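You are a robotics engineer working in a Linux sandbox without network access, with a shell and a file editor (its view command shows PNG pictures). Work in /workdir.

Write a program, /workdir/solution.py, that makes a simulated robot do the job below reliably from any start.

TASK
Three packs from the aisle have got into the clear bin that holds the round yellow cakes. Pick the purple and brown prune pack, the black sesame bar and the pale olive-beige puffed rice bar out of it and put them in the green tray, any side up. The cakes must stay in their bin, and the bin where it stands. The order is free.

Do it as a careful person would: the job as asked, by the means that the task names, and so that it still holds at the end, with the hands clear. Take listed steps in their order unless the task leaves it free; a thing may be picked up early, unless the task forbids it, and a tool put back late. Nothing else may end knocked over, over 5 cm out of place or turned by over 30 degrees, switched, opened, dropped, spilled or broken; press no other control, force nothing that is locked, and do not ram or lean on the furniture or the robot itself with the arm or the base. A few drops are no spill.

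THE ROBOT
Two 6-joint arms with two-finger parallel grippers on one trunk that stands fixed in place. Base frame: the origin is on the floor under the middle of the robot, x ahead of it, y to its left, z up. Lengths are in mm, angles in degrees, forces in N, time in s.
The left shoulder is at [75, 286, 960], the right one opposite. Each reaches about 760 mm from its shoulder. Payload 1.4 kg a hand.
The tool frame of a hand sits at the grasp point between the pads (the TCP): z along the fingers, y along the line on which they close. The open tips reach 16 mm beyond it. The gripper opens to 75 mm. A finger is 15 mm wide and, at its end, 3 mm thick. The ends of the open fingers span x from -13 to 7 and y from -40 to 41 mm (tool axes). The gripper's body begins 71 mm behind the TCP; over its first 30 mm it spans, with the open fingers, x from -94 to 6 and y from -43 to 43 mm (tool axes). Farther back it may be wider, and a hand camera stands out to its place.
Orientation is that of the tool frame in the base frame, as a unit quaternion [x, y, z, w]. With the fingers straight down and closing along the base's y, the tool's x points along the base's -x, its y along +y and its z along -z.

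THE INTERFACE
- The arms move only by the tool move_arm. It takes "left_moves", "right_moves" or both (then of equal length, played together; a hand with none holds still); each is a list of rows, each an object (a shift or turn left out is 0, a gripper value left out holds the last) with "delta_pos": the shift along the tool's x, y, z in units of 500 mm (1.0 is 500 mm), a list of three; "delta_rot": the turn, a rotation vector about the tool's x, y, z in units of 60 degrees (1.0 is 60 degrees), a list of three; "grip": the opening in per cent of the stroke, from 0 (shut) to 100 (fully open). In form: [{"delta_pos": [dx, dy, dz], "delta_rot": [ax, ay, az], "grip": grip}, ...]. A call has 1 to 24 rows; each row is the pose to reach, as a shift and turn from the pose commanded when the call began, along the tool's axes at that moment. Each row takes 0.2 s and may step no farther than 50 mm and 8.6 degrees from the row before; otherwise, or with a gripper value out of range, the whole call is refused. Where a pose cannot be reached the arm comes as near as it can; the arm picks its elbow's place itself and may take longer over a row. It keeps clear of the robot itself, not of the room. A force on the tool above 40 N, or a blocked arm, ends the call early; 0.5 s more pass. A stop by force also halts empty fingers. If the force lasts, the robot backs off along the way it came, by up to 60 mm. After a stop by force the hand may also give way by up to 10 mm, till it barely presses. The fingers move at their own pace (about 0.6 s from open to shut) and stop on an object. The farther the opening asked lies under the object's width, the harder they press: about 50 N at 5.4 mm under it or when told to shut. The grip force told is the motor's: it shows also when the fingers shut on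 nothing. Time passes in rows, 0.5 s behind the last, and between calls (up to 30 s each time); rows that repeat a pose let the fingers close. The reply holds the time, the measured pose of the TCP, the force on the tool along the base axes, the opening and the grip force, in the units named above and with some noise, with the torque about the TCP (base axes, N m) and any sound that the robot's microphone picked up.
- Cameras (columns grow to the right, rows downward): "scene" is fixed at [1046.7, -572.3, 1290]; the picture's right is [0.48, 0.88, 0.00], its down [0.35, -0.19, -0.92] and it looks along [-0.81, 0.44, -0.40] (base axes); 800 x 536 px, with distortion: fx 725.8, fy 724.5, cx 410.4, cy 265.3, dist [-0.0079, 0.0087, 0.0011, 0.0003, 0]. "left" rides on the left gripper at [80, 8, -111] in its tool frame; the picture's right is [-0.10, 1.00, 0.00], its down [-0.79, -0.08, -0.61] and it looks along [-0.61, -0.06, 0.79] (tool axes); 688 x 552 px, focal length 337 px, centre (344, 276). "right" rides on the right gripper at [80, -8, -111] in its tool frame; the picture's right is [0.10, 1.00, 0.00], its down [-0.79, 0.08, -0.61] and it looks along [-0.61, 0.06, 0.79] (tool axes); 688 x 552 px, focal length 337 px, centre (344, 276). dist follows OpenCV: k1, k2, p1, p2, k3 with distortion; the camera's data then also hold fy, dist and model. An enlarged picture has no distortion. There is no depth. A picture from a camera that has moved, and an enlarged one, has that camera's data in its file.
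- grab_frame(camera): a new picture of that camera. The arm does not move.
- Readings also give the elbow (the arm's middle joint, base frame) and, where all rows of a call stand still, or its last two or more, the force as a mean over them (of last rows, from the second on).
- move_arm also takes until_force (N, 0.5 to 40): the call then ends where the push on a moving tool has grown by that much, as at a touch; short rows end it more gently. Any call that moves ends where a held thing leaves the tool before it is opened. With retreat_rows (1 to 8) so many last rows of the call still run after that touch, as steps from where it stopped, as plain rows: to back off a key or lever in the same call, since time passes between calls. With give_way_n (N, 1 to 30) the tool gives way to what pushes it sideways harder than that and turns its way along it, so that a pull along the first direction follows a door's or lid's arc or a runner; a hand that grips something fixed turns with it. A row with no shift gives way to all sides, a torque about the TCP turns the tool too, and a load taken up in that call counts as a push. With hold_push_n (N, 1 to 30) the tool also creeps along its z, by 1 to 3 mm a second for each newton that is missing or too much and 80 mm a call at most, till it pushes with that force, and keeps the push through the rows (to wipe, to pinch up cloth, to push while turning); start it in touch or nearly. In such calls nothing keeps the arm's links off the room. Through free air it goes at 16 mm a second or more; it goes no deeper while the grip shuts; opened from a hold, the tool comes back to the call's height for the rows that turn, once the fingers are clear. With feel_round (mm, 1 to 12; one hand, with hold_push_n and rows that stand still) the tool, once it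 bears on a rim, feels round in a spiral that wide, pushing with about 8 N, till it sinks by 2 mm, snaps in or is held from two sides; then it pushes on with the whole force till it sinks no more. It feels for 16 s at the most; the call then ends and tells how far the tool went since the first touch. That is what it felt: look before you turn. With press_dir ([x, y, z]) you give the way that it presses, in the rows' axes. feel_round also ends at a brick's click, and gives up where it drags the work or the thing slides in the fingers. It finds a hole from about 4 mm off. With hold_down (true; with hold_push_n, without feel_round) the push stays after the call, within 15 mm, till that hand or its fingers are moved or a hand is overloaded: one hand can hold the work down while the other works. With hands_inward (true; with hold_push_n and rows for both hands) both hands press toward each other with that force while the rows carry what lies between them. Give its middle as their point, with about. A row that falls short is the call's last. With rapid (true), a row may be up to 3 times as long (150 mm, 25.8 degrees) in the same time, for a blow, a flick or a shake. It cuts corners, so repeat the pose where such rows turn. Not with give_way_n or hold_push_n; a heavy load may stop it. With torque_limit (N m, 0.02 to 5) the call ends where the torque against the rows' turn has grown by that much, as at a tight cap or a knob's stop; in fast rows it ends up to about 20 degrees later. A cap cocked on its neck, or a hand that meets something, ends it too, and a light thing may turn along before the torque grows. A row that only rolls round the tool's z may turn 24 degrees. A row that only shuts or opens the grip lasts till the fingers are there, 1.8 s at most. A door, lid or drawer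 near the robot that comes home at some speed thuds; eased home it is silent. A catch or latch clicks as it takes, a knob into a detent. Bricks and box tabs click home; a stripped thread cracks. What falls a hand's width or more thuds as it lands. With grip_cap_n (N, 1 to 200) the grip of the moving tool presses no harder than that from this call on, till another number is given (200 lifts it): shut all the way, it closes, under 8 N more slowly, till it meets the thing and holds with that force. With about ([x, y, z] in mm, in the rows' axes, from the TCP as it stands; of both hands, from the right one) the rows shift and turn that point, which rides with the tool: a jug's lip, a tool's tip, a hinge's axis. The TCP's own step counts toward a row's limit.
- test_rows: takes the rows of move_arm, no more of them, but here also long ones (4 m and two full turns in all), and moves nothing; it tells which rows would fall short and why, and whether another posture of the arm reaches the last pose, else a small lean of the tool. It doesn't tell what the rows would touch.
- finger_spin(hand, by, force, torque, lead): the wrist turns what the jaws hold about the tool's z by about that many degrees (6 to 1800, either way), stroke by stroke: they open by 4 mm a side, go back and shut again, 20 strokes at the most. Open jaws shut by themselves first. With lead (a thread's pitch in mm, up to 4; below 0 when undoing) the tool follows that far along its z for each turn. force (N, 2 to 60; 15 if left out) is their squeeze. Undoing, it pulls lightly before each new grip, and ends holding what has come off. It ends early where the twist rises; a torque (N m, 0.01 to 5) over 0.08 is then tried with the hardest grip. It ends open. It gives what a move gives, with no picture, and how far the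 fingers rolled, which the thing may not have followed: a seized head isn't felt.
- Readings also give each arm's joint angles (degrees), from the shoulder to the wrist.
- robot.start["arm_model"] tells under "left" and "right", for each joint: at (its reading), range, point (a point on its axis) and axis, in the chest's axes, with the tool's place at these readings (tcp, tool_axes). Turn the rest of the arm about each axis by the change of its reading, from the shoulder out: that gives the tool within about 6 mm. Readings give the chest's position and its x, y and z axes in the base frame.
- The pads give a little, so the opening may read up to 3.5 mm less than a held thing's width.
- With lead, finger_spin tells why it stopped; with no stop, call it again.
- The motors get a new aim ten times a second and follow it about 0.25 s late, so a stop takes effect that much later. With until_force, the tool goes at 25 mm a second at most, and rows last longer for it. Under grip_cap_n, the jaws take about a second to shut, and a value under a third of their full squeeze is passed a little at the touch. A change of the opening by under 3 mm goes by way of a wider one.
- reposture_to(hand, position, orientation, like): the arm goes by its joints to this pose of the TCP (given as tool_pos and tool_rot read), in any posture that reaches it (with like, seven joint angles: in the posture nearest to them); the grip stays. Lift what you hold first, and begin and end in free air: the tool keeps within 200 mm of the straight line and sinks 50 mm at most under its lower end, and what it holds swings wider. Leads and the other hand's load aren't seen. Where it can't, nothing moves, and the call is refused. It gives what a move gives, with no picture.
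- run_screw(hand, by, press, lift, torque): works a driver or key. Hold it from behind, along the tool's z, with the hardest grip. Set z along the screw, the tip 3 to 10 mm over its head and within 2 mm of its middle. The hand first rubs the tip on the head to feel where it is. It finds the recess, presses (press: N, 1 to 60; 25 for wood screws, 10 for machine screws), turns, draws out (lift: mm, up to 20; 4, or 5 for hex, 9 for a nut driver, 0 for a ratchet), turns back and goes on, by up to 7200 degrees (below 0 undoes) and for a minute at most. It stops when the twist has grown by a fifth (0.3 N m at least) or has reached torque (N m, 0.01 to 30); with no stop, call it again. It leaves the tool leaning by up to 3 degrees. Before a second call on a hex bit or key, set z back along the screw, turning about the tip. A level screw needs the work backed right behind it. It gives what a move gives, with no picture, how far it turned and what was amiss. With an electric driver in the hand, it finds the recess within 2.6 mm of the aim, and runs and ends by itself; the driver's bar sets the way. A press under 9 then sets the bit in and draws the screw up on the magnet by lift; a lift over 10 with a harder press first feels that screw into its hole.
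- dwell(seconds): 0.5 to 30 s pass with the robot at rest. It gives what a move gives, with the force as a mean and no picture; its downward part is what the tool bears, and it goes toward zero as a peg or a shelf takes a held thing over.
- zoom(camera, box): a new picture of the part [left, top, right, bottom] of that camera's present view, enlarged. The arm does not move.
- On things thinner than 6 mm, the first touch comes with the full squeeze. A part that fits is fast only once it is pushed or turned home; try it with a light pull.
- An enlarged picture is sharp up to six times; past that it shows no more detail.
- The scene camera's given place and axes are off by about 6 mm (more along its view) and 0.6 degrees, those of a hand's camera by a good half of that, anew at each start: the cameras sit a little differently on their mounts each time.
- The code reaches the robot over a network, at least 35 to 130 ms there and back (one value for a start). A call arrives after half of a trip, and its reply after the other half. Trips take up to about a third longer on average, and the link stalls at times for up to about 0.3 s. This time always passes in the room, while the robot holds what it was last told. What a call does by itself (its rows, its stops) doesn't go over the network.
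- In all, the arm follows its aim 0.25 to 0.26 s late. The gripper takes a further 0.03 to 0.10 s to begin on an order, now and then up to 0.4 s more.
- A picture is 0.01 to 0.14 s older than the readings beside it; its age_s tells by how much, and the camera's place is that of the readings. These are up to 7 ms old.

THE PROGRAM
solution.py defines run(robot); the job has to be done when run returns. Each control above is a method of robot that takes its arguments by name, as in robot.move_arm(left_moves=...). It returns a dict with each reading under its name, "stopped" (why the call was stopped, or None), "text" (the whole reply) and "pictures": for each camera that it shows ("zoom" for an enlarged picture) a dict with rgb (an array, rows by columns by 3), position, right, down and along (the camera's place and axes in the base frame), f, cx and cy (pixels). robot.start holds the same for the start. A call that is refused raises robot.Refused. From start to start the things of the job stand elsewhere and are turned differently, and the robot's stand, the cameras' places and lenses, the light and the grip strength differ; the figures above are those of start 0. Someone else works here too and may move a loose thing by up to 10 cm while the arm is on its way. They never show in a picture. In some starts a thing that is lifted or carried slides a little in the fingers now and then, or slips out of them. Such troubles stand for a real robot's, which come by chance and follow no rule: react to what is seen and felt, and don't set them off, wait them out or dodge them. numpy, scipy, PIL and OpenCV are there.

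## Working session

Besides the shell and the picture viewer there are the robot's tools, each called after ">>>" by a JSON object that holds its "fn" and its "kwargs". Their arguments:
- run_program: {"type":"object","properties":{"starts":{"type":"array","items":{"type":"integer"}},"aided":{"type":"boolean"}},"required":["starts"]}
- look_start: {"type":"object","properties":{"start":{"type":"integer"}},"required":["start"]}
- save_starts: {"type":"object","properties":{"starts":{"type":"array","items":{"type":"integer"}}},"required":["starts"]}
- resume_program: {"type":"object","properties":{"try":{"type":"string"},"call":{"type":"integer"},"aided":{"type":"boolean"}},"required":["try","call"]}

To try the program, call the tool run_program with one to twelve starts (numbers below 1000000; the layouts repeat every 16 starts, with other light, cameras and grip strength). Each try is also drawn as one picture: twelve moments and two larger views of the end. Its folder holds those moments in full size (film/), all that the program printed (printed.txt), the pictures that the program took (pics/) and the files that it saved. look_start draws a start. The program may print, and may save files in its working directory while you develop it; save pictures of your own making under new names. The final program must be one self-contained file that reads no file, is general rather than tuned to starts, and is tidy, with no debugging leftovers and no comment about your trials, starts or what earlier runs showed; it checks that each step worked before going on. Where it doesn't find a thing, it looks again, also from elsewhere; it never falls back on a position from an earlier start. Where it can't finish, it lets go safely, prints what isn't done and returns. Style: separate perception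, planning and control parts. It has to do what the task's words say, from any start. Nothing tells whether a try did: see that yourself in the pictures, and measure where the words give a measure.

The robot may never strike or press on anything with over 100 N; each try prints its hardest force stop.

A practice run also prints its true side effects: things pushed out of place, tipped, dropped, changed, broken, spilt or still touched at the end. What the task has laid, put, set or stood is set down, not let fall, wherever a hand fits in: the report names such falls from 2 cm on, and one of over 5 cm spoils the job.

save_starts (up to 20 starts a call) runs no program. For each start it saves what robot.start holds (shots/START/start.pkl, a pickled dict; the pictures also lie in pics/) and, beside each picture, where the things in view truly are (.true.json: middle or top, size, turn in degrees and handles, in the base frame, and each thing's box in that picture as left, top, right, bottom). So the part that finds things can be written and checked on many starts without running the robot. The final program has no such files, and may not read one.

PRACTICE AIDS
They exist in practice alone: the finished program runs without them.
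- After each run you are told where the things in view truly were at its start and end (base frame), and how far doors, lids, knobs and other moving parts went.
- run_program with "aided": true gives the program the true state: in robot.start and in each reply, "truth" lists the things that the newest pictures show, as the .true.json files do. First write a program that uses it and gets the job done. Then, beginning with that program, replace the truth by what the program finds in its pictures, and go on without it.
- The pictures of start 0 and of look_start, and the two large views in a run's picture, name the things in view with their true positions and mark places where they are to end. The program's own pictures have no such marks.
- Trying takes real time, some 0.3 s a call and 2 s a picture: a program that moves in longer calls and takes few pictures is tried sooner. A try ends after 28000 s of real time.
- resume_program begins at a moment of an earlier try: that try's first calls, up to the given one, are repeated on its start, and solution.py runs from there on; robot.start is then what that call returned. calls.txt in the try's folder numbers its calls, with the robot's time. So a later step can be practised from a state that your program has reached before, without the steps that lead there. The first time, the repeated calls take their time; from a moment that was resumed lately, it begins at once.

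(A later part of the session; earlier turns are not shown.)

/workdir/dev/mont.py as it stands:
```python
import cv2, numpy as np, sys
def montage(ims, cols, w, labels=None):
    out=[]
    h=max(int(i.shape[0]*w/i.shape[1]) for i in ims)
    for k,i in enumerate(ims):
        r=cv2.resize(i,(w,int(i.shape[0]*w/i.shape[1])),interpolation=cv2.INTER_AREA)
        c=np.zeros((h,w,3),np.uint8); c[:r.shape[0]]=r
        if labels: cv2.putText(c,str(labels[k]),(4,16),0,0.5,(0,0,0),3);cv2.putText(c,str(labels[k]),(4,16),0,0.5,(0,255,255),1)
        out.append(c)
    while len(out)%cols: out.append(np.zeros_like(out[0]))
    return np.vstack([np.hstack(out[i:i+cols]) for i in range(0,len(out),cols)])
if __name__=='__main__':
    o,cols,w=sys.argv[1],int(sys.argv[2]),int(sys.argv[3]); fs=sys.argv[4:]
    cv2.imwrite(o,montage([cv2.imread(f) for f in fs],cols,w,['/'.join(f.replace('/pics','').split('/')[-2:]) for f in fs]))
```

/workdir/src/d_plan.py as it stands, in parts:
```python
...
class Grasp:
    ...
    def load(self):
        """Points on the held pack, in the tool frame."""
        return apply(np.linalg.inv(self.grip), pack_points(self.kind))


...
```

```bash
cd /workdir && cat src/c_kin.py src/d_plan.py
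```

```text
# ======================================================================================
# Planning
# ======================================================================================

class Kinematics:
    """Closed-form model of one arm: a turning base, three pitch joints and a two-axis wrist."""

    JOINTS = [0, 1, 3, 4, 5, 6]                     # the readings that belong to real joints
    UPRIGHT = np.array([0, 0, 0, 0, 90, 0.0])       # readings with the arm straight up
    ANGLE_MARGIN, STRETCH_MARGIN = 3.5, 7.0

    def __init__(self, start, hand):
        model = start["arm_model"][hand]
        chest = make_pose(np.transpose(start["chest axes"]), start["chest position"])
        points = apply(chest, np.vstack([np.array(model["point"])[self.JOINTS], model["tcp"]]))
        axes = np.array(model["axis"])[self.JOINTS] @ chest[:3, :3].T
        for joint, angle in enumerate(self.UPRIGHT - np.array(model["at"])[self.JOINTS]):
            swing = turn(axes[joint] * angle)
            points[joint:] = (points[joint:] - points[joint]) @ swing.T + points[joint]
            axes[joint:] = axes[joint:] @ swing.T
        self.sign = np.sign(axes.sum(1))
        self.limits = np.array(model["range"])[self.JOINTS] + [self.ANGLE_MARGIN, -self.ANGLE_MARGIN]
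        self.base = np.array([points[0, 0], points[0, 1], points[1, 2]])
        wrist = np.array([points[5, 0], points[5, 1], points[4, 2]])
        chain = np.array([self.base, points[1], points[2], points[3], wrist, points[6]])
        self.links = np.diff(chain, axis=0) * [1, 0, 1]
        self.correction = np.eye(4)     # from the pose that the arm reads to the one that it truly has

    def pose(self, joints):
        angles = (np.asarray(joints) - self.UPRIGHT) * self.sign
        axes = about("z", angles[..., 0])
        position = self.base + axes @ self.links[0]
        for joint in (1, 2, 3):
            axes = axes @ about("y", angles[..., joint])
            position = position + axes @ self.links[joint]
        axes = axes @ about("x", angles[..., 4]) @ about("z", angles[..., 5])
        return self.correction @ make_pose(axes, position + axes @ self.links[4])

    def joints(self, pose):
        """The elbow-up joint readings for poses, and whether each is comfortably in reach."""
        pose = np.linalg.inv(self.correction) @ pose
        axes = pose[..., :3, :3]
        wrist = pose[..., :3, 3] - axes @ self.links[4] - self.base
        swing = np.arctan2(wrist[..., 1], wrist[..., 0])
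        cos, sin = np.cos(swing)[..., None], np.sin(swing)[..., None]
        outward = cos * axes[..., 0, :] + sin * axes[..., 1, :]
        sideways = cos * axes[..., 1, :] - sin * axes[..., 0, :]
        pitch = np.arctan2(outward[..., 2], axes[..., 2, 2]) % (2 * np.pi)
        wag = -np.arcsin(np.clip(sideways[..., 2], -1, 1))
        roll = np.arctan2(sideways[..., 0], sideways[..., 1])

        shoulder, upper, fore, last = self.links[:4, 2] + 1j * self.links[:4, 0]
        goal = (wrist[..., 2] + 1j * np.hypot(wrist[..., 0], wrist[..., 1])
                - shoulder - last * np.exp(1j * pitch))
        bend = (abs(goal) ** 2 - abs(upper) ** 2 - abs(fore) ** 2) / (2 * abs(upper * fore))
        elbow = np.arccos(np.clip(bend, -1, 1)) - np.angle(fore / upper)
        lift = np.angle(goal / (upper + fore * np.exp(1j * elbow)))

        angles = np.stack([swing, lift, elbow, pitch - lift - elbow, wag, roll], -1)
        joints = np.degrees(angles) * self.sign + self.UPRIGHT
        within = ((joints >= self.limits[:, 0]) & (joints <= self.limits[:, 1])).all(-1)
        return joints, within & (abs(goal) <= abs(upper) + abs(fore) - self.STRETCH_MARGIN)

    def bearing(self, xy):
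        """Direction in which the arm reaches for a place."""
        away = np.asarray(xy)[..., :2] - self.base[:2]
        return np.degrees(np.arctan2(away[..., 1], away[..., 0]))

    def distance(self, xy):
        return np.linalg.norm(xy - self.base[:2], axis=-1)

    def ease(self, poses, most=66):
        """Point the fingers outward by the least tilt that brings each pose within reach.

        Returns the poses and their tilts; the tilt is infinite where none helps.
        """
        eased = np.array(poses).reshape(-1, 4, 4)
        tilts = np.full(len(eased), np.inf)
        hinge = about("z", self.bearing(eased[:, :2, 3])) @ [0, -1.0, 0]
        for tilt in np.arange(0, most + 1, 1.5):
            waiting = np.flatnonzero(np.isinf(tilts))
            if not len(waiting):
                break
            trial = eased[waiting]
            trial[:, :3, :3] = turn(hinge[waiting] * tilt) @ trial[:, :3, :3]
            good = self.joints(trial)[1]
            eased[waiting[good]], tilts[waiting[good]] = trial[good], tilt
        return eased.reshape(np.shape(poses)), tilts.reshape(np.shape(poses)[:-2])


CRUISE_Z = RIM_Z + 75       # height of the TCP at which a held pack clears the bins
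MAX_ROLL, MAX_PITCH = 40, 30    # of a pack as it is set down


def hand_points(opening):
    """Points on the fingers, the body, the wrist and the camera of a hand, in its tool frame."""
    return np.vstack([finger_points(opening, -1), finger_points(opening, 1), palm_points(opening),
                      grid([-94, -44, 6], [-43, 0, 43], [-120, -140, -160]),
                      grid([-80, -44, -8], [-36, 0, 36], [-185, -210]),
                      grid([20, 35, 50, 70, 102], [-20, 0, 20], [-119]),
                      grid([86], [-20, 0, 20], [-103, -135])])


def pack_points(kind):
    """Points on a pillow-shaped pack, in its own frame."""
    unit = grid(np.linspace(-1, 1, 9), np.linspace(-1, 1, 5), [-1, 1])
    unit[:, 2] *= np.sqrt((1 - unit[:, 0] ** 6) * (1 - 0.8 * unit[:, 1] ** 4))
    return unit * np.array(SIZE[kind]) / 2


def release_opening(kind):
    """A gripped pack keeps a waist, so a little less than its width lets it go."""
    return SIZE[kind][1] - 4


def above(tool, height):
    """The pose on the way to or from a tool pose: higher, and drawn back along the fingers."""
    return shifted(tool, tool[..., :3, 2] * [-0.7, -0.7, 0] * min(height, 110) + [0, 0, height])


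def overhead(tool):
    return above(tool, CRUISE_Z - tool[2, 3])


def clearance(points, things):
    """Least distance of each set of points from the things; bins and trays count as their walls."""
    least = np.full(points.shape[:-2], 200.0)
    for thing in things:
        local = thing.local(points)
        aside, over = box_distance(np.abs(local[..., :2]) - thing.half[:2]), local[..., 2] - thing.half[2]
        if thing.kind in (BIN, TRAY):
            aside = np.abs(aside + WALL / 2) - WALL / 2
        if thing.kind == BIN:
            at_front = (local[..., 0] < 0) & (np.abs(local[..., 1]) < thing.half[1] - 25)
            over = over + at_front * (RIM_Z - FRONT_RIM_Z - 5)
        least = np.minimum(least, box_distance(np.stack([aside, over], -1)).min(-1))
    return least


def room_for(tools, hand, layout, kind):
    """How far a hand at each pose, and on its way there, keeps from tall walls and from low things."""
    tall = np.min([clearance(apply(above(tools, height), hand), [layout.holders[BIN]])
                   for height in (0, 30, 60)], 0)
    if len(layout.goods):
        points = apply(tools, hand[ConvexHull(hand).vertices])
        aside = KDTree(layout.goods[:, :2]).query(points[..., :2])[0]
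        tall = np.minimum(tall, np.hypot(aside, np.maximum(points[..., 2] - RIM_Z, 0)).min(-1))
    fingers = apply(tools, hand[hand[:, 2] > -70])
    return tall, clearance(fingers, [layout.holders[TRAY]]), clearance(fingers, layout.loose(but=kind))


def shortfall(value, wanted):
    return np.maximum(wanted - value, 0)


def change(tools, earlier):
    """Cost of giving up an earlier choice of pose for each of these."""
    return 0 if earlier is None else 0.3 * level_distance(tools, earlier) + 0.5 * angle_between(tools, earlier)


@dataclass
class Grasp:
    kind: str
    tool: np.ndarray
    grip: np.ndarray        # the tool's pose in the frame of the pack
    opening: float
    cost: float

    def load(self):
        """Points on the held pack, in the tool frame."""
        return apply(np.linalg.inv(self.grip), pack_points(self.kind))


def plan_grasp(kinematics, pack, layout, earlier=None, failed=()):
    """The roomiest grip across the pack's width that this arm can take, or None."""
    flip, twist, lean, slide, roll = grid([0, 180], [-15, 0, 15], range(-30, 31, 10),
                                          [-24, -12, 0, 12, 24], [-14, -7, 0, 7, 14]).T
    grips = make_pose(about("x", roll) @ tool_axes(flip + twist, lean), np.outer(slide, [1, 0, 0]))
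    poses, tilt = kinematics.ease(pack.pose @ grips, most=24)
    skew = np.degrees(np.arcsin(np.abs(poses[:, 2, 1])))
    awkwardness = (0.3 * np.abs(lean - 20) + 0.02 * slide ** 2 + 0.6 * np.abs(twist) + 0.1 * tilt
                   + 0.2 * skew + 0.05 * skew ** 2 + change(poses, earlier))
    for tool in failed:
        awkwardness += shortfall(change(poses, tool), 15)
    usable = np.isfinite(tilt) & (skew < 17)
    if not usable.any():
        return None
    poses, awkwardness = poses[usable], awkwardness[usable]

    grasps = []
    for opening in (STROKE, SIZE[pack.kind][1] + 9):
        hand = hand_points(opening)
        rise = FLOOR_Z - apply(poses, hand[hand[:, 2] == TIP])[..., 2].min(-1)
        tools = shifted(poses, poses[:, :3, 2] * (rise / poses[:, 2, 2])[:, None])
        to_walls, to_rim, to_others = room_for(tools, hand, layout, pack.kind)
        cost = (awkwardness + 0.4 * (STROKE - opening) + 0.05 * shortfall(to_walls, 28) ** 2
                + 0.4 * shortfall(to_rim, 8) ** 2 + 0.2 * shortfall(to_others, 7) ** 2)
        cost[(to_walls < 5) | (to_rim < 1) | (to_others < -12)] = np.inf
        tool = tools[cost.argmin()]
        grasps.append(Grasp(pack.kind, tool, np.linalg.inv(pack.pose) @ tool, opening, cost.min()))
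    best = min(grasps, key=lambda grasp: grasp.cost)
    return best if np.isfinite(best.cost) else None


@dataclass
class Spots:
    """Ways in which one arm could set one pack down: the pack's poses, the tool's, and their costs."""
    kind: str
    pack: np.ndarray
    tool: np.ndarray
    cost: np.ndarray

    def only(self, index):
        return Spots(self.kind, self.pack[index], self.tool[index], self.cost[index])


def rectangle_gaps(first, first_half, second, second_half):
    """Gap between a rectangle at each first pose and one at each second; below 0 they overlap."""
    apart = (second[None, :, :2, 3] - first[:, None, :2, 3]) @ [1, 1j]
    a, b = first[:, None, :2, 0] @ [1, -1j], second[None, :, :2, 0] @ [1, -1j]
    cos, sin = np.abs((a / b).real), np.abs((a / b).imag)
    gaps = []
    for local, own, other in ((apart * a, first_half, second_half), (apart * b, second_half, first_half)):
        gaps.append(np.abs(local.real) - own[0] - other[0] * cos - other[1] * sin)
        gaps.append(np.abs(local.imag) - own[1] - other[0] * sin - other[1] * cos)
    return np.max(gaps, axis=0)


def crowding(first_kind, first, second_kind, second):
    """Cost of having one pack at each first pose and another at each second."""
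    gap = rectangle_gaps(first, np.array(SIZE[first_kind]) / 2, second, np.array(SIZE[second_kind]) / 2)
    return 0.15 * shortfall(gap, 10) ** 2


def plan_spots(kinematics, grasp, layout, earlier=None):
    """The places in the tray where this arm can set down a pack that it holds so."""
    tray, kind = layout.holders[TRAY], grasp.kind
    length, width, thickness = SIZE[kind]
    packs = tray.pose @ flat_poses(grid(range(-63, 64, 7), range(-56, 57, 7)),
                                   FLOOR_Z + thickness / 2 - tray.pose[2, 3], range(0, 360, 15))
    corners = grid([-length / 2, length / 2], [-width / 2, width / 2], [0])
    inset = -tray.outside_by(apply(packs, corners)).max(-1) - WALL
    packs, inset = packs[inset > 4], inset[inset > 4]

    tools, tilt = kinematics.ease(packs @ grasp.grip, most=MAX_ROLL)
    pitch = np.degrees(np.arcsin(np.abs((tools @ np.linalg.inv(grasp.grip))[:, 2, 0])))
    cost = 0.012 * tilt ** 2 + 0.012 * pitch ** 2 + 0.2 * shortfall(inset, 14) ** 2 + change(tools, earlier)
    spots = Spots(kind, packs, tools, cost).only(np.isfinite(tilt) & (pitch < MAX_PITCH))
    if not len(spots.cost):
        return spots

    shut = np.vstack([finger_points(10, -1), finger_points(10, 1), grasp.load()])
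    rise = FLOOR_Z - apply(spots.tool, shut)[..., 2].min(-1)
    spots.tool = shifted(spots.tool, spots.tool[:, :3, 2] * (rise / spots.tool[:, 2, 2])[:, None])
    to_walls, to_rim, to_others = room_for(spots.tool, hand_points(release_opening(kind)), layout, kind)
    spots.cost += (0.05 * shortfall(to_walls, 30) ** 2 + 0.3 * shortfall(to_rim, 9) ** 2
                   + 0.1 * shortfall(to_others, 5) ** 2)
    for other in layout.loose(but=kind):
        spots.cost += crowding(other.kind, other.pose[None], kind, spots.pack)[0]
    return spots.only((to_walls > 12) & (to_rim > 1))


def arrange(wishes, limit):
    """The spot for the first of up to three packs that leaves the best room for the others.

    Its cost is that of the whole arrangement; None if every arrangement costs more than the limit.
    """
    first, *rest = (spots.only(spots.cost < limit) for spots in wishes)
    if not all(len(spots.cost) for spots in (first, *rest)):
        return None
    beside = [crowding(first.kind, first.pack, spots.kind, spots.pack) + spots.cost for spots in rest]
    total = first.cost + sum(costs.min(1) for costs in beside)
    if len(rest) == 2:
        mutual, best = crowding(rest[0].kind, rest[0].pack, rest[1].kind, rest[1].pack), limit
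        for index in total.argsort():
            if total[index] >= best:
                break
            second, third = (np.flatnonzero(costs[index] < best) for costs in beside)
            pairs = mutual[np.ix_(second, third)] + beside[0][index, second, None] + beside[1][index, third]
            total[index] = first.cost[index] + pairs.min()
            best = min(best, total[index])
    return replace(first, cost=total).only(total.argmin()) if total.min() < limit else None


def straight_path(start, goal, step):
    """Poses along the straight line, close enough together for one row each."""
    count = int(max(np.linalg.norm((goal - start)[:3, 3]) / step, angle_between(start, goal) / 8)) + 1
    return between(start, goal, np.arange(1, count + 1) / count)


def cruise_path(kinematics, start, goal):
    """Poses from one place above the bins to another, turning the wrist the way that it can go."""
    first, last = kinematics.joints(start)[0], kinematics.joints(goal)[0]
    shift = goal[:3, 3] - start[:3, 3]
    count = int(max(np.linalg.norm(shift) / 35, np.abs(last - first).max() / 6)) + 1
    share = np.arange(1, count + 1)[:, None] / count
    poses = kinematics.pose(first + share * (last - first))
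    poses[:, :3, 3] = start[:3, 3] + share * shift
    return poses
```

```bash
cd /workdir && cat dev/common.py dev/data.py dev/showlog.py; sed -n 1,140p dev/aided1.py
```

```text
import sys,time;sys.path.insert(0,'/workdir/dev')
from data import *
from mont import montage
for f in ('a_head','b_see','c_kin','d_plan'): exec(open(f'/workdir/src/{f}.py').read())
np.set_printoptions(precision=2,suppress=True,linewidth=200)
COL=np.array([[230,230,230],[150,150,150],[20,20,20],[200,0,160],[50,80,130],[0,0,220],[0,170,255],[60,190,190],[60,160,0],[255,200,120],[90,40,40]],np.uint8)
def thing(o):
    k={'egg cake pack':CAKE,'returns tray':TRAY,'egg yolk cake bin':BIN}.get(o['name'],o['name'])
    if 'corners' in o:
        c=np.array(o['corners']);u=c[1]-c[0]+c[2]-c[3];v=c[2]-c[1]+c[3]-c[0];u=max(u,v,key=np.linalg.norm);o=dict(o,yaw=np.degrees(np.arctan2(u[1],u[0])))
    if k in SIZE: return Thing(k,make_pose(about('z',o.get('yaw',-90)+(90 if k==BIN else 0)),np.array(o['centre'])+([1.5,0,0] if k==BIN else 0)))
def campose(p):
    u,_,v=np.linalg.svd(np.transpose([p['right'],p['down'],p['along']]));return make_pose(u@v,p['position'])
def toolpose(r,h): return make_pose(Rotation.from_quat(r[h+'_tool_rot']).as_matrix(),r[h+'_tool_pos'])
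def mkview(e,C=None):
    p=pic(e);h=e['cam'];T=toolpose(e['read'],h);o=e['read'][h+'_opening'];C0=campose(p)
    if C is not None:T=C@np.linalg.inv(C0)@T
    return View(p,C0 if C is None else C,[apply(T,x) for x in (finger_points(o,-1),finger_points(o,1),palm_points(o))])
def draw(im,v,t,col,z=0):
    P=apply(t.pose,np.array([[-1,-1,z],[1,-1,z],[1,1,z],[-1,1,z]])*t.half)
    cv2.polylines(im,[v.pixels(P).clip(-3000,3000).astype(np.int32)],True,col,1,cv2.LINE_AA)

def cams(d):
    st=pickle.load(open(f"/workdir/shots/{int(d.split('start')[1])%16}/start.pkl",'rb'))
    return {h:HandCamera(st['pictures'][h],toolpose(st,h)) for h in('left','right')}
def camview(cs,e):
    c=cs[e['cam']];p=pic(e);o=e['read'][e['cam']+'_opening']
    load=apply(make_pose(about('y',-20),[0,0,0]),grid([-58,58],[-34,34],[-12,16])) if e['tag'][3:] in('lifted','carried','low') else None
    return c.view(p,c.tool_reading(p),o,load)
def drawbin(im,v,t,col):
    for a,b in zip(*(v.pixels(apply(t.pose,x)).clip(-3000,3000).astype(int) for x in (lambda b:(b.points,b.ahead))(BinEdges(v,20,5)))): cv2.line(im,tuple(a),tuple(b),col,1,cv2.LINE_AA)
import pickle,glob,cv2,numpy as np,sys
def runs(pat='runs/00[567]_*'):
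    for d in sorted(glob.glob(pat)):
        try: LOG,st=pickle.load(open(d+'/log.pkl','rb'))
        except Exception as e: continue
        yield d.split('/')[-1],LOG,st
def pic(e):
    return dict(e['pic'],rgb=cv2.imdecode(e['pic']['rgb'],1))
import pickle,sys,cv2,numpy as np
sys.path.insert(0,'dev')
from mont import montage
LOG,st=pickle.load(open(sys.argv[1]+'/log.pkl','rb'))
a,b=int(sys.argv[2]),int(sys.argv[3]);cols=int(sys.argv[4]);w=int(sys.argv[5])
L=LOG[a:b]
cv2.imwrite('pics/m.jpg',montage([cv2.imdecode(e['pic']['rgb'],1)[...,::-1].copy() for e in L],cols,w,[f"{a+i} {e['tag']}" for i,e in enumerate(L)]))
import pickle,sys
sys.stdout=sys.stderr=open('out.txt','w',1)
LOG=[]
class Arm:
    def __init__(s,robot,hand):
        s.robot,s.hand=robot,hand;s.kin=Kinematics(robot.start,hand);s.read(robot.start);s.cmd=s.pose.copy()
    def read(s,r):
        s.r=r;h=s.hand
        s.pose=make_pose(Rotation.from_quat(r[h+'_tool_rot']).as_matrix(),r[h+'_tool_pos']);s.opening=r[h+'_opening']
    def follow(s,path,opening=None,tag='',**kw):
        path=np.concatenate([straight_path(x,y,45) for x,y in zip([s.cmd,*path],path)])
        for i in range(0,len(path),20):
            part=path[i:i+20];rel=np.linalg.inv(s.cmd)@part
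            rows=[{'delta_pos':(T[:3,3]/500).tolist(),'delta_rot':(turn_vector(T[:3,:3])/60).tolist()} for T in rel]
            if opening is not None:
                for r in rows:r['grip']=100*opening/STROKE
            r=s.robot.move_arm(**{s.hand+'_moves':rows},**kw);s.read(r);s.cmd=part[-1]
            extra=[l for l in r['text'].split('\n') if not l.startswith(('left','right','chest','t:'))]
            print(f"{r['t']:.1f}",s.hand[0],tag,s.pose[:3,3],'err',s.pose[:3,3]-s.cmd[:3,3],'f',r[s.hand+'_ft_force'],'op',s.opening,r[s.hand+'_grip_force'],r['stopped'] or '',extra or '')
            if r['stopped']: s.cmd=s.pose.copy();return False
        return True
    def line(s,goal,step=20,**kw): return s.follow(s.kin.ease(straight_path(s.cmd,goal,step))[0],**kw)
    def cruise(s,goal,**kw): return s.follow(cruise_path(s.kin,s.cmd,s.kin.ease(goal)[0]),**kw)
    def corrected(s,goal):
        return make_pose(s.cmd[:3,:3]@s.pose[:3,:3].T@goal[:3,:3],goal[:3,3]+s.cmd[:3,3]-s.pose[:3,3])
def thing(o):
    k={'egg cake pack':CAKE,'returns tray':TRAY,'egg yolk cake bin':BIN}.get(o['name'],o['name'])
    if 'corners' in o:
        c=np.array(o['corners']);u=c[1]-c[0]+c[2]-c[3];v=c[2]-c[1]+c[3]-c[0];u=max(u,v,key=np.linalg.norm);o=dict(o,yaw=np.degrees(np.arctan2(u[1],u[0])))
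    if k in SIZE: return Thing(k,make_pose(about('z',o.get('yaw',-90)+(90 if k==BIN else 0)),np.array(o['centre'])+([1.5,0,0] if k==BIN else 0)))
def run(robot):
    np.set_printoptions(precision=1,suppress=True,linewidth=200)
    L=Layout()
    def upd(truth):
        cakes=[]
        for o in truth:
            t=thing(o)
            if not t: continue
            old=L.packs.get(t.kind) if t.kind in PACKS else getattr(L,t.kind,None)
            if old and np.linalg.norm(old.pose[:3,3]-t.pose[:3,3])>3: print('   MOVED',t.kind,old.pose[:3,3],round(old.yaw),'->',o['centre'],round(t.yaw))
            if t.kind in PACKS:L.packs[t.kind]=t
            elif t.kind==CAKE:cakes.append(t)
            else: setattr(L,t.kind,t)
        if len(cakes)>=len(L.cakes):L.cakes=cakes
    upd(robot.start['truth'])
    a=Arm(robot,'right');l=Arm(robot,'left')
    def shot(tag,arm=a,cam=None):
        cam=cam or arm.hand;r=robot.grab_frame(camera=cam);upd(r['truth'])
        p=dict(r['pictures'][cam]);p['rgb']=cv2.imencode('.png',p['rgb'])[1]
        LOG.append(dict(tag=tag,cam=cam,pic=p,truth=r['truth'],read={k:v for k,v in arm.r.items() if k not in('pictures','truth')}))
    def hover(T,h):
        return shifted(T,np.r_[-T[:2,2]*min(h,100)*0.8,h])
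    l.cruise(make_pose(tool_axes(170,-12),[290,380,1010]));shot('park',l)
    a.cruise(make_pose(tool_axes(190,-12),[L.bin.xy[0]-120,L.bin.xy[1],1020]));shot('over')
    a.cruise(make_pose(tool_axes(110,20),[*(L.tray.xy*.5+L.bin.xy*.5-[40,40]),1040]));shot('over2')
    try:
      for n,k in enumerate(PACKS):
        for att in range(3):
            if L.tray.outside_by(L.packs[k].pose[:3,3])<-25:break
            for h in (160,160,75,30):
                g=plan_grasp(a.kin,L.packs[k],L)
                if not g: break
                T=L.packs[k].pose@g.pose
                if h==160:
                    if np.linalg.norm(hover(T,h)[:3,3]-a.cmd[:3,3])<5: continue
                    a.cruise(hover(T,h),opening=g.opening,tag='hover '+k)
                else: a.line(a.corrected(hover(T,h)) if h<50 else hover(T,h),tag=f'down{h}')
                shot(f'{k[:3]}{h}')
            if not g: print('NO GRASP');break
            a.line(a.corrected(shifted(T,[0,0,-3])),step=8,tag='down')
            a.follow(a.cmd[None],opening=24 if k==RICE else 20,tag='close')
            shot(k[:3]+'closed')
            a.line(hover(T,170),tag='lift');shot(k[:3]+'lifted')
            if L.packs[k].pose[2,3]<900: continue
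            r=None
            for m in (3,2,1):
                ks=PACKS[n:n+m];gs=[g]+[plan_grasp(a.kin,L.packs[x],L) for x in ks[1:]]
                r=r or arrange([plan_spots(a.kin,x,y.pose,L) for x,y in zip(ks,gs) if y])
            if not r:
                print('NO ROOM');r=arrange([plan_spots(a.kin,k,g.pose,replace(L,packs={}))])
            P=r[0].tool;print('   spot',r[0].xy,r[0].yaw,r[1])
            a.cruise(hover(P,160),tag='carry');shot(k[:3]+'carried')
            a.line(hover(P,40),tag='low');shot(k[:3]+'low')
            a.line(a.corrected(P),step=8,tag='set');shot(k[:3]+'set',cam='scene')
            a.follow(a.cmd[None],opening=RELEASE_OPENING,tag='open')
            a.line(hover(P,165),tag='up');shot(k[:3]+'up')
      a.cruise(make_pose(tool_axes(190,-12),[L.bin.xy[0]-120,L.bin.xy[1]-40,1020]));shot('over')
      l.cruise(make_pose(tool_axes(160,-5),[*(L.tray.xy-[50,-20]),990]));shot('lend',l)
      robot.zoom(camera='scene',box=[0,0,40,30])
    finally:
        pickle.dump((LOG,{k:v for k,v in robot.start.items() if k!='pictures'}),open('log.pkl','wb'))
```

```bash
cd /workdir && cat dev/aided2.py; cat runs/008*/out.txt | head -120; ls runs
```

```text
import pickle,sys
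sys.stdout=sys.stderr=open('out.txt','w',1)
LOG=[]
class Arm:
    def __init__(s,robot,hand):
        s.robot,s.hand=robot,hand;s.kin=Kinematics(robot.start,hand);s.read(robot.start);s.cmd=s.pose.copy()
    def read(s,r):
        s.r=r;h=s.hand
        s.pose=make_pose(Rotation.from_quat(r[h+'_tool_rot']).as_matrix(),r[h+'_tool_pos']);s.opening=r[h+'_opening']
    def follow(s,path,opening=None,tag='',**kw):
        path=np.concatenate([straight_path(x,y,45) for x,y in zip([s.cmd,*path],path)])
        for i in range(0,len(path),20):
            part=path[i:i+20];rel=np.linalg.inv(s.cmd)@part
            rows=[{'delta_pos':(T[:3,3]/500).tolist(),'delta_rot':(turn_vector(T[:3,:3])/60).tolist()} for T in rel]
            if opening is not None:
                for r in rows:r['grip']=100*opening/STROKE
            r=s.robot.move_arm(**{s.hand+'_moves':rows},**kw);s.read(r);s.cmd=part[-1]
            extra=[l for l in r['text'].split('\n') if not l.startswith(('left','right','chest','t:'))]
            print(f"{r['t']:.1f}",s.hand[0],tag,s.pose[:3,3],'err',s.pose[:3,3]-s.cmd[:3,3],'f',r[s.hand+'_ft_force'],'op',s.opening,r[s.hand+'_grip_force'],r['stopped'] or '',extra or '')
            if r['stopped']: s.cmd=s.pose.copy();return False
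        return True
    def line(s,goal,step=20,**kw): return s.follow(s.kin.ease(straight_path(s.cmd,goal,step))[0],**kw)
    def cruise(s,goal,**kw): return s.follow(cruise_path(s.kin,s.cmd,s.kin.ease(goal)[0]),**kw)
    def corrected(s,goal):
        return make_pose(s.cmd[:3,:3]@s.pose[:3,:3].T@goal[:3,:3],goal[:3,3]+s.cmd[:3,3]-s.pose[:3,3])
def thing(o):
    k={'egg cake pack':CAKE,'returns tray':TRAY,'egg yolk cake bin':BIN}.get(o['name'],o['name'])
    if 'corners' in o:
        c=np.array(o['corners']);u=c[1]-c[0]+c[2]-c[3];v=c[2]-c[1]+c[3]-c[0];u=max(u,v,key=np.linalg.norm);o=dict(o,yaw=np.degrees(np.arctan2(u[1],u[0])))
    if k in SIZE: return Thing(k,make_pose(about('z',o.get('yaw',-90)+(90 if k==BIN else 0)),np.array(o['centre'])+([1.5,0,0] if k==BIN else 0)))
def run(robot):
    np.set_printoptions(precision=1,suppress=True,linewidth=200)
    L=Layout()
    def upd(truth):
        cakes=[]
        for o in truth:
            t=thing(o)
            if not t: continue
            old=L.packs.get(t.kind) if t.kind in PACKS else getattr(L,t.kind,None)
            if old and np.linalg.norm(old.pose[:3,3]-t.pose[:3,3])>3: print('   MOVED',t.kind,old.pose[:3,3],round(old.yaw),'->',o['centre'],round(t.yaw))
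            if t.kind in PACKS:L.packs[t.kind]=t
            elif t.kind==CAKE:cakes.append(t)
            else: setattr(L,t.kind,t)
        if len(cakes)>=len(L.cakes):L.cakes=cakes
    upd(robot.start['truth'])
    a=Arm(robot,'right');l=Arm(robot,'left')
    def shot(tag,arm=a,cam=None):
        cam=cam or arm.hand;r=robot.grab_frame(camera=cam);upd(r['truth'])
        p=dict(r['pictures'][cam]);p['rgb']=cv2.imencode('.png',p['rgb'])[1]
        LOG.append(dict(tag=tag,cam=cam,pic=p,truth=r['truth'],read={k:v for k,v in arm.r.items() if k not in('pictures','truth')}))
    def hover(T,h):
        return shifted(T,np.r_[-T[:2,2]*min(h,100)*0.8,h])
    try:
        l.cruise(make_pose(tool_axes(170,-12),[290,380,1010]));shot('park',l)
        a.cruise(make_pose(tool_axes(90,35),[500,-170,1060]));shot('over3')
        for k in (SESAME,):
            g=plan_grasp(a.kin,L.packs[k],L);T=L.packs[k].pose@g.pose
            a.cruise(hover(T,160),opening=75);shot('ses160')
            a.line(hover(T,75));shot('ses75')
            a.line(shifted(T,[0,0,30]));shot('probe')
            for h in [*range(16,-33,-6),*range(-26,23,6)]:
                a.line(shifted(T,[0,0,h]),tag=f'h{h}');shot('probe')
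            for f in (4,8):
                a.line(shifted(T,[0,0,60]));a.line(shifted(T,[0,0,30]))
                a.line(shifted(T,[0,0,-35]),step=5,tag=f'until{f}',until_force=f);shot('probe')
            a.line(shifted(T,[0,0,60]));a.line(hover(T,15))
            a.follow(np.array([a.cmd]*10),tag='push2',hold_push_n=2);shot('probe');print(a.r['text'])
            a.follow(np.array([a.cmd]*2),tag='still');shot('probe')
            a.line(hover(T,170))
    finally:
        pickle.dump((LOG,{k:v for k,v in robot.start.items() if k!='pictures'}),open('log.pkl','wb'))
3.0 l  [ 286.8  380.2 1012.6] err [-3.2  0.2  2.6] f [-2.4, -1.7, -1.3] op 75.2 0.0  
7.6 r  [ 475.8 -200.1 1055.5] err [-0.8 -1.3 -0.9] f [-2.7, 0.4, -1.0] op 74.8 0.1  
8.6 r  [ 498.8 -172.5 1059.8] err [-1.2 -2.5 -0.2] f [-8.5, 0.5, -4.3] op 74.8 0.1  
10.1 r  [ 520.2 -138.1  988.9] err [ 1.2 -1.1  4.9] f [-10.9, -0.3, -4.3] op 74.8 0.1  
11.8 r  [ 520.5 -131.1  900.7] err [ 1.5 -1.   1.7] f [4.1, -0.3, 1.3] op 74.8 0.0  
13.0 r  [ 521.  -109.4  861. ] err [2.  0.2 7. ] f [-0.1, -0.6, 1.5] op 74.8 0.0  
13.9 r h16 [ 520.9 -109.9  846.2] err [ 1.9 -0.3  6.2] f [-1.0, 0.2, 2.0] op 74.8 0.2  
14.7 r h10 [ 520.  -110.2  840.9] err [ 1.  -0.6  6.9] f [-2.5, -1.0, 0.0] op 74.8 0.0  
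15.5 r h4 [ 521.2 -109.7  835.9] err [ 2.2 -0.1  7.9] f [-2.5, -0.4, 1.2] op 74.8 0.1  
16.4 r h-2 [ 521.7 -110.3  829.4] err [ 2.7 -0.7  7.4] f [4.9, 1.3, 1.5] op 74.8 0.0  
17.2 r h-8 [ 522.4 -109.2  827.7] err [ 3.4  0.4 11.7] f [-1.7, -0.4, 3.2] op 74.8 0.0  
18.1 r h-14 [ 523.5 -109.2  827.2] err [ 4.5  0.4 17.2] f [1.4, -0.4, 5.9] op 74.7 0.0  
18.9 r h-20 [ 525.4 -108.1  826.3] err [ 6.4  1.5 22.3] f [0.6, 0.0, 5.7] op 74.7 0.1  
19.8 r h-26 [ 526.6 -106.9  826. ] err [ 7.6  2.7 28. ] f [-1.8, -0.8, 6.2] op 74.8 0.1  
20.8 r h-32 [ 529.  -105.9  824.9] err [10.   3.7 32.9] f [-4.1, -2.0, 10.1] op 74.8 0.0  
21.6 r h-26 [ 529.  -106.   825.4] err [10.   3.6 27.4] f [-1.6, -1.3, 6.3] op 74.6 0.1  
22.4 r h-20 [ 528.7 -106.2  825.8] err [ 9.7  3.4 21.8] f [-5.9, -2.5, 5.3] op 74.7 0.0  
23.3 r h-14 [ 528.6 -106.3  826.6] err [ 9.6  3.3 16.6] f [-2.7, -0.2, 2.4] op 74.7 0.0  
24.1 r h-8 [ 527.9 -106.6  827.2] err [ 8.9  3.  11.2] f [1.6, -0.2, 1.5] op 74.7 0.0  
24.9 r h-2 [ 526.1 -107.4  827.6] err [7.1 2.2 5.6] f [-2.8, -1.5, 0.4] op 74.7 0.0  
25.8 r h4 [ 524.2 -108.2  828.2] err [5.2 1.4 0.2] f [-5.4, -2.0, 0.0] op 74.7 0.0  
26.6 r h10 [ 521.2 -109.2  829.2] err [ 2.2  0.4 -4.8] f [0.2, -0.3, -1.0] op 74.7 0.0  
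27.5 r h16 [ 515.7 -110.5  830.6] err [-3.3 -0.9 -9.4] f [-1.1, -0.6, -3.5] op 74.7 0.1  
28.3 r h22 [ 515.1 -110.3  837.1] err [-3.9 -0.7 -8.9] f [-0.1, 0.7, -2.1] op 74.7 0.0  
29.3 r  [ 514.9 -110.7  875.3] err [-4.1 -1.1 -8.7] f [-2.6, -0.9, -2.6] op 74.7 0.1  
30.3 r  [ 519.2 -108.1  861.2] err [0.2 1.5 7.2] f [5.5, 0.0, 0.7] op 74.7 0.2  
31.2 r until4 [ 516.8 -108.8  860.4] err [-2.2  0.8 71.4] f [-2.1, -0.1, -0.9] op 74.7 0.0 stopped in row 2 (right hand): the force on the tool changed by as much as was asked; the commanded pose now lies on the row's line, as far along as the tool got ["stopped in row 2 (right hand): the force on the tool changed by as much as was asked; the commanded pose now lies on the row's line, as far along as the tool got"]
32.2 r  [ 519.7 -110.   884.1] err [ 0.7 -0.4  0.1] f [-4.7, -1.1, -1.4] op 74.7 0.1  
33.2 r  [ 524.  -109.3  861.1] err [5.  0.3 7.1] f [0.4, -0.1, 1.3] op 74.7 0.1  
36.2 r until8 [ 525.5 -108.8  828.6] err [ 6.5  0.8 39.6] f [0.6, -0.7, 1.2] op 74.7 0.1 stopped in row 12 (right hand): the force on the tool changed by as much as was asked; the commanded pose now lies on the row's line, as far along as the tool got ["stopped in row 12 (right hand): the force on the tool changed by as much as was asked; the commanded pose now lies on the row's line, as far along as the tool got"]
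37.4 r  [ 519.9 -109.9  877.9] err [ 0.9 -0.3 -6.1] f [-6.7, -2.0, -0.4] op 74.7 0.2  
38.6 r  [ 521.5 -112.3  846. ] err [2.5 1.4 7. ] f [-7.3, -0.3, 0.9] op 74.7 0.0  
41.1 r push2 [ 523.7 -107.6  827.8] err [  4.7   6.1 -11.2] f [-1.1, -1.4, 3.2] op 74.6 0.1  
t: 41.1
left_tool_pos: [287.3, 380.8, 1012.4]
left_tool_rot: [0.083, 0.991, -0.006, 0.103]
left_ft_force: [-0.4, 0.0, -0.4]
left_mean force: [-0.09, -0.26, 0.1]
left_torque: [0.0, -0.01, -0.01]
left_opening: 75.2
left_grip_force: 0.0
left_joint angles: [-18.4, -7.5, 0.0, 103.2, 73.7, 84.8, -27.5]
left_elbow: [43.8, 293.1, 1220.7]
right_tool_pos: [523.7, -107.6, 827.8]
right_tool_rot: [0.694, 0.698, 0.131, -0.119]
right_ft_force: [-1.1, -1.4, 3.2]
right_mean force: [-0.92, -0.71, 3.2]
right_torque: [-0.08, -0.01, 0.06]
right_opening: 74.6
right_grip_force: 0.1
right_joint angles: [11.4, 51.3, 0.0, 71.7, 51.8, 70.2, 102.0]
right_elbow: [281.3, -253.6, 1124.7]
right joints allow a turn about the tool's z of: [10.0, -230.0]
chest position: [0.1, 0.1, 960.1]
chest axes: [[1.0, 0.0, 0.0001], [0.0, 1.0, 0.0], [-0.0001, 0.0, 1.0]]
42.1 r still [ 523.7 -107.5  827.8] err [  4.7   6.2 -11.2] f [-1.1, -1.8, 3.2] op 74.6 0.2  
44.4 r  [ 519.9 -127.8  963.3] err [  0.9   9.2 -30.7] f [11.5, 2.0, 1.5] op 74.7 0.0  
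3.0 l  [ 285.9  380.1 1012. ] err [-4.1  0.1  2. ] f [1.3, 1.1, 2.2] op 75.1 0.0  
7.8 r  [ 485.  -187.3 1058.4] err [-3.3 -2.8  0.3] f [-7.4, -0.1, -2.5] op 74.8 0.0  
8.7 r  [ 499.9 -172.9 1060.2] err [-0.1 -2.9  0.2] f [-10.3, 1.5, -5.0] op 74.8 0.1  
10.7 r  [568.3 -87.7 988. ] err [-0.7 -0.7  4. ] f [9.8, 1.7, 3.6] op 74.8 0.0  
12.5 r  [568.6 -81.5 901.1] err [-0.4 -1.4  2.1] f [8.3, 1.3, 1.4] op 74.8 0.0  
13.9 r  [567.9 -59.9 860.1] err [-1.1 -0.3  6.1] f [-12.9, -3.0, -0.4] op 74.8 0.1  
14.9 r h16 [569.4 -58.6 848.5] err [0.4 1.  8.5] f [-2.9, -1.6, 1.1] op 74.8 0.0  
15.9 r h10 [568.  -59.6 831.4] err [-1.   0.  -2.6] f [0.3, -0.6, -0.6] op 74.8 0.0  
16.9 r h4 [568.7 -59.4 827.7] err [-0.3  0.2 -0.3] f [6.0, 0.9, -0.6] op 74.8 0.0  
17.9 r h-2 [568.6 -59.6 824.5] err [-0.4  0.   2.5] f [-3.0, -1.2, 0.6] op 74.8 0.1  
19.0 r h-8 [569.9 -59.1 823.3] err [0.9 0.5 7.3] f [-4.2, -0.9, 1.1] op 74.8 0.0  
20.0 r h-14 [570.5 -59.9 819.1] err [ 1.5 -0.3  9.1] f [-2.5, -1.6, 0.5] op 74.8 0.1  
21.0 r h-20 [569.5 -59.7 819.1] err [ 0.5 -0.1 15.1] f [1.5, -0.4, 3.4] op 74.8 0.0  
22.0 r h-26 [569.6 -59.2 818.7] err [ 0.6  0.4 20.7] f [-4.9, -1.6, 4.3] op 74.8 0.1  
23.0 r h-32 [569.9 -58.8 818.5] err [ 0.9  0.8 26.5] f [2.4, -1.7, 7.1] op 74.8 0.0  
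24.0 r h-26 [570.6 -58.6 818.3] err [ 1.6  1.  20.3] f [-5.6, -2.1, 5.6] op 74.8 0.1  
25.0 r h-20 [570.6 -58.6 818.5] err [ 1.6  1.  14.5] f [-3.9, -1.3, 3.0] op 74.8 0.2  
26.0 r h-14 [570.5 -58.5 818.7] err [1.5 1.1 8.7] f [-1.0, -1.4, 1.5] op 74.8 0.0  
27.0 r h-8 [570.5 -59.2 819.3] err [1.5 0.4 3.3] f [-3.8, -1.6, -1.3] op 74.8 0.0  
28.1 r h-2 [568.1 -60.5 819.4] err [-0.9 -0.9 -2.6] f [5.5, 0.4, -0.7] op 74.8 0.0  
29.1 r h4 [566.4 -61.3 819.3] err [-2.6 -1.7 -8.7] f [1.6, -0.5, -1.0] op 74.8 0.1  
30.1 r h10 [566.8 -61.5 824.5] err [-2.2 -1.9 -9.5] f [9.9, 2.1, -2.3] op 74.8 0.0  
31.1 r h16 [565.8 -61.8 830.4] err [-3.2 -2.2 -9.6] f [-2.0, -1.6, -1.4] op 74.8 0.1  
32.1 r h22 [567.1 -61.8 834.9] err [ -1.9  -2.2 -11.1] f [-0.1, -0.4, -1.2] op 74.8 0.1  
33.5 r  [569.8 -60.4 875.9] err [ 0.8 -0.8 -8.1] f [13.7, 3.3, -0.4] op 74.8 0.0  
34.6 r  [568.8 -60.8 856.7] err [-0.2 -1.2  2.7] f [1.2, -0.3, 0.6] op 74.8 0.1  
35.6 r until4 [569.8 -61.  858.1] err [ 0.8 -1.4 69.1] f [0.9, -0.3, 0.3] op 74.8 0.1 stopped in row 2 (right hand): the force on the tool changed by as much as was asked; the commanded pose now lies on the row's line, as far along as the tool got ["stopped in row 2 (right hand): the force on the tool changed by as much as was asked; the commanded pose now lies on the row's line, as far along as the tool got"]
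36.8 r  [567.2 -60.4 877.7] err [-1.8 -0.8 -6.3] f [2.4, 0.3, -0.6] op 74.8 0.0  
38.0 r  [569.1 -59.4 860.5] err [0.1 0.2 6.5] f [-7.1, -1.8, 1.4] op 74.8 0.0  
39.1 r until8 [569.4 -59.3 859.2] err [ 0.4  0.3 70.2] f [8.1, 1.4, 1.7] op 74.8 0.0 stopped in row 3 (right hand): the force on the tool changed by as much as was asked; the commanded pose now lies on the row's line, as far along as the tool got ["stopped in row 3 (right hand): the force on the tool changed by as much as was asked; the commanded pose now lies on the row's line, as far along as the tool got"]
40.3 r  [566.8 -59.7 870.5] err [ -2.2  -0.1 -13.5] f [-2.0, -0.2, -1.0] op 74.8 0.0  
41.6 r  [566.  -61.7 849.6] err [-3.   2.  10.6] f [-8.3, -1.8, 0.6] op 74.8 0.0  
44.2 r push2 [567.4 -53.9 818.8] err [ -1.6   9.8 -20.2] f [0.5, -1.3, 2.4] op 74.8 0.0  
t: 44.2
left_tool_pos: [285.7, 380.5, 1011.6]
left_tool_rot: [0.085, 0.991, -0.007, 0.102]
left_ft_force: [-0.6, -0.5, 0.5]
left_mean force: [-0.15, -0.01, 0.01]
left_torque: [-0.01, -0.04, -0.01]
left_opening: 75.1
left_grip_force: 0.1
left_joint angles: [-18.4, -7.7, 0.0, 103.6, 73.7, 84.7, -27.7]
left_elbow: [41.7, 293.7, 1220.1]
right_tool_pos: [567.4, -53.9, 818.8]
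right_tool_rot: [0.697, 0.696, 0.123, -0.122]
right_ft_force: [0.5, -1.3, 2.4]
right_mean force: [-3.55, -1.72, 1.6]
right_torque: [-0.05, 0.05, 0.06]
right_opening: 74.8
right_grip_force: 0.0
right_joint angles: [16.2, 70.5, 0.0, 36.6, 67.0, 70.8, 107.3]
right_elbow: [319.3, -224.7, 1046.5]
right joints allow a turn about the tool's z of: [10.0, -10.0]
chest position: [0.1, -0.1, 959.9]
chest axes: [[1.0, 0.0, 0.0], [0.0, 1.0, 0.0], [0.0, 0.0, 1.0]]
45.4 r still [567.4 -53.9 818.7] err [ -1.6   9.8 -20.3] f [-0.2, -0.3, 3.0] op 74.8 0.0  
47.8 r  [568.7 -70.6 956.1] err [ -0.3  16.4 -37.9] f [13.9, 2.7, 2.8] op 74.8 0.0  
1.6 l  [ 291.4  381.4 1010.1] err [1.4 1.4 0.1] f [2.6, 0.3, 0.8] op 75.0 0.1  
4.8 r  [ 497.7 -169.3 1060.8] err [-2.3  0.7  0.8] f [-2.4, 1.6, -0.5] op 75.1 0.1  
6.4 r  [ 568.7 -136.9  988.5] err [-0.3  0.1  4.5] f [-2.1, -1.4, 0.4] op 75.1 0.0  
8.2 r  [ 570.  -131.1  903.7] err [ 1.  -1.   4.7] f [7.0, -0.2, 1.7] op 75.1 0.1  
9.5 r  [ 568.9 -111.5  862.1] err [-0.1 -1.9  8.1] f [-10.5, -1.6, 0.3] op 75.1 0.1  
10.4 r h16 [ 571.  -111.4  849.2] err [ 2.  -1.8  9.2] f [-3.4, -1.5, 1.6] op 75.1 0.0  
002_start0
003_start0
003_start14
004_start1
005_start1
006_start2
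006_start3
006_start4
006_start6
007_start10
007_start11
007_start12
007_start13
007_start5
007_start7
007_start8
007_start9
008_start13
008_start6
008_start9
```

View /workdir/start0/pics/000_scene.png

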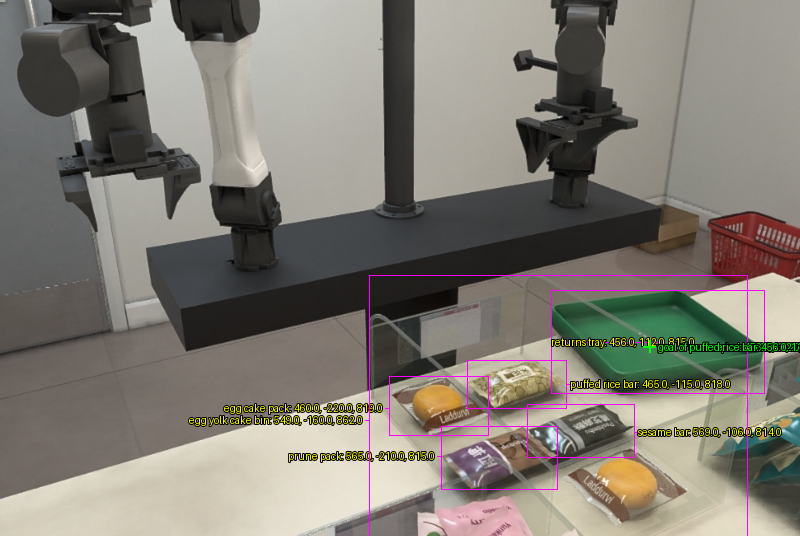

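```bash
cd /workdir && python3 -c "
import pickle,numpy as np
for s in range(16):
    st=pickle.load(open(f'shots/{s}/start.pkl','rb'))
    print(s,st['left_tool_pos'],st['left_tool_rot'],st['right_tool_pos'],st['right_tool_rot'],st['chest position'])
print([k for k in st])
"; cat dev/plansim.py dev/mont.py
```

```text
0 [264.0, 71.9, 1022.2] [0.002, 1.0, 0.0, 0.004] [235.3, -491.6, 1023.3] [0.001, 1.0, -0.006, -0.001] [0.2, -0.0, 960.0]
1 [257.6, 87.7, 1021.8] [0.002, 1.0, -0.004, -0.001] [236.8, -491.2, 1020.2] [0.0, 1.0, -0.005, 0.0] [0.0, 0.1, 960.1]
2 [257.8, 86.6, 1022.0] [0.001, 1.0, -0.005, -0.001] [241.1, -486.3, 1019.6] [0.002, 1.0, -0.003, 0.002] [0.3, 0.1, 959.9]
3 [268.1, 73.7, 1021.8] [0.001, 1.0, -0.011, 0.016] [295.1, -163.0, 1024.3] [-0.001, 1.0, 0.003, 0.01] [-0.2, -0.0, 959.9]
4 [268.3, 54.1, 1021.0] [0.002, 1.0, -0.001, 0.005] [315.7, -235.8, 1021.3] [0.0, 1.0, 0.004, 0.001] [-0.2, 0.1, 960.1]
5 [303.0, 137.7, 1021.8] [0.001, 1.0, -0.005, 0.0] [251.3, -476.8, 1020.4] [0.001, 1.0, -0.006, -0.002] [0.1, 0.1, 959.9]
6 [254.6, 102.1, 1021.0] [0.002, 1.0, 0.001, 0.003] [253.4, -475.2, 1019.9] [0.003, 1.0, -0.007, 0.001] [0.1, -0.1, 959.9]
7 [305.7, 298.0, 1020.9] [0.005, 1.0, -0.004, 0.0] [274.4, -189.5, 1021.2] [0.001, 1.0, 0.003, -0.001] [-0.1, -0.0, 960.2]
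8 [265.9, 66.4, 1021.9] [0.002, 1.0, -0.001, 0.004] [320.1, -228.8, 1021.4] [0.0, 1.0, 0.004, -0.001] [0.1, -0.0, 960.2]
9 [305.9, 299.6, 1022.1] [0.005, 1.0, 0.002, 0.001] [317.0, -234.4, 1021.2] [0.001, 1.0, 0.002, 0.0] [-0.1, 0.1, 960.0]
10 [262.1, 73.9, 1022.4] [0.001, 1.0, -0.005, 0.0] [296.4, -160.3, 1024.6] [0.0, 1.0, 0.003, 0.009] [0.0, 0.1, 960.1]
11 [248.1, 112.0, 1021.5] [0.002, 1.0, -0.004, -0.001] [254.9, -472.0, 1020.6] [0.001, 1.0, -0.005, -0.003] [-0.1, -0.2, 959.9]
12 [264.1, 71.4, 1022.0] [0.002, 1.0, 0.0, 0.004] [240.8, -488.8, 1019.5] [0.001, 1.0, -0.006, 0.0] [-0.1, 0.2, 959.9]
13 [263.1, 74.9, 1021.7] [0.002, 1.0, 0.001, 0.003] [242.8, -486.4, 1020.9] [0.0, 1.0, -0.005, 0.001] [0.1, 0.1, 960.1]
14 [259.9, 81.8, 1022.8] [0.002, 1.0, 0.003, 0.001] [316.9, -235.4, 1021.6] [0.001, 1.0, 0.004, 0.003] [0.1, 0.1, 960.0]
15 [300.0, 140.1, 1021.1] [0.003, 1.0, 0.001, -0.008] [249.2, -475.1, 1018.1] [0.001, 1.0, -0.006, 0.001] [0.0, -0.1, 960.1]
['stopped', 'text', 't', 'left_tool_pos', 'left_tool_rot', 'left_ft_force', 'left_torque', 'left_opening', 'left_grip_force', 'left_joint angles', 'left_elbow', 'right_tool_pos', 'right_tool_rot', 'right_ft_force', 'right_torque', 'right_opening', 'right_grip_force', 'right_joint angles', 'right_elbow', 'chest position', 'chest axes', 'pictures', 'arm_model']
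exec(open('dev/common.py').read())
import json
from multiprocessing import Pool
def truth_layout(s):
    os=[]
    for f in glob.glob(f'shots/{s}/**/*.true.json',recursive=True):
        j=json.load(open(f));os+=j if isinstance(j,list) else j.get('things',j)
    L=Layout();T={t.kind:t for t in map(thing,os) if t}
    if BIN not in T or TRAY not in T: return None
    L.holders={BIN:T[BIN],TRAY:T[TRAY]};b=T[BIN].xy-[1.5,0]
    mk=lambda k,d,y:Thing(k,flat_poses(b+d,FLOOR_Z+SIZE[k][2]/2,y)[0])
    L.packs={PRUNE:mk(PRUNE,(16,-50),-90),SESAME:mk(SESAME,(20,54),-90),RICE:mk(RICE,(-84,45),-90)};L.cakes=[mk(CAKE,(-89,-60),0),mk(CAKE,(111,30),90)]
    return L
def work(s):
    L=truth_layout(s)
    if not L: return f'{s} none'
    st=pickle.load(open(f'shots/{s}/start.pkl','rb'));K=Kinematics(st,'right');t0=time.time()
    gs=[plan_grasp(K,L.packs[k],L) for k in PACKS];t1=time.time()
    W=[plan_spots(K,g,L) for g in gs];t2=time.time()
    r=[arrange(W[:n],200) for n in(1,2,3)]
    return f"{s} r{K.distance(L.holders[TRAY].xy):.0f} g{[(round(g.cost),g.opening) for g in gs]} n{[len(w.cost) for w in W]} {[x and round(x.cost) for x in r]} t {t1-t0:.1f} {t2-t1:.1f} {time.time()-t2:.1f}"
with Pool(2) as P: print('\n'.join(P.map(work,range(16))))
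import cv2, numpy as np, sys
def montage(ims, cols, w, labels=None):
    out=[]
    h=max(int(i.shape[0]*w/i.shape[1]) for i in ims)
    for k,i in enumerate(ims):
        r=cv2.resize(i,(w,int(i.shape[0]*w/i.shape[1])),interpolation=cv2.INTER_AREA)
        c=np.zeros((h,w,3),np.uint8); c[:r.shape[0]]=r
        if labels: cv2.putText(c,str(labels[k]),(4,16),0,0.5,(0,0,0),3);cv2.putText(c,str(labels[k]),(4,16),0,0.5,(0,255,255),1)
        out.append(c)
    while len(out)%cols: out.append(np.zeros_like(out[0]))
    return np.vstack([np.hstack(out[i:i+cols]) for i in range(0,len(out),cols)])
if __name__=='__main__':
    o,cols,w=sys.argv[1],int(sys.argv[2]),int(sys.argv[3]); fs=sys.argv[4:]
    cv2.imwrite(o,montage([cv2.imread(f) for f in fs],cols,w,['/'.join(f.replace('/pics','').split('/')[-2:]) for f in fs]))
```

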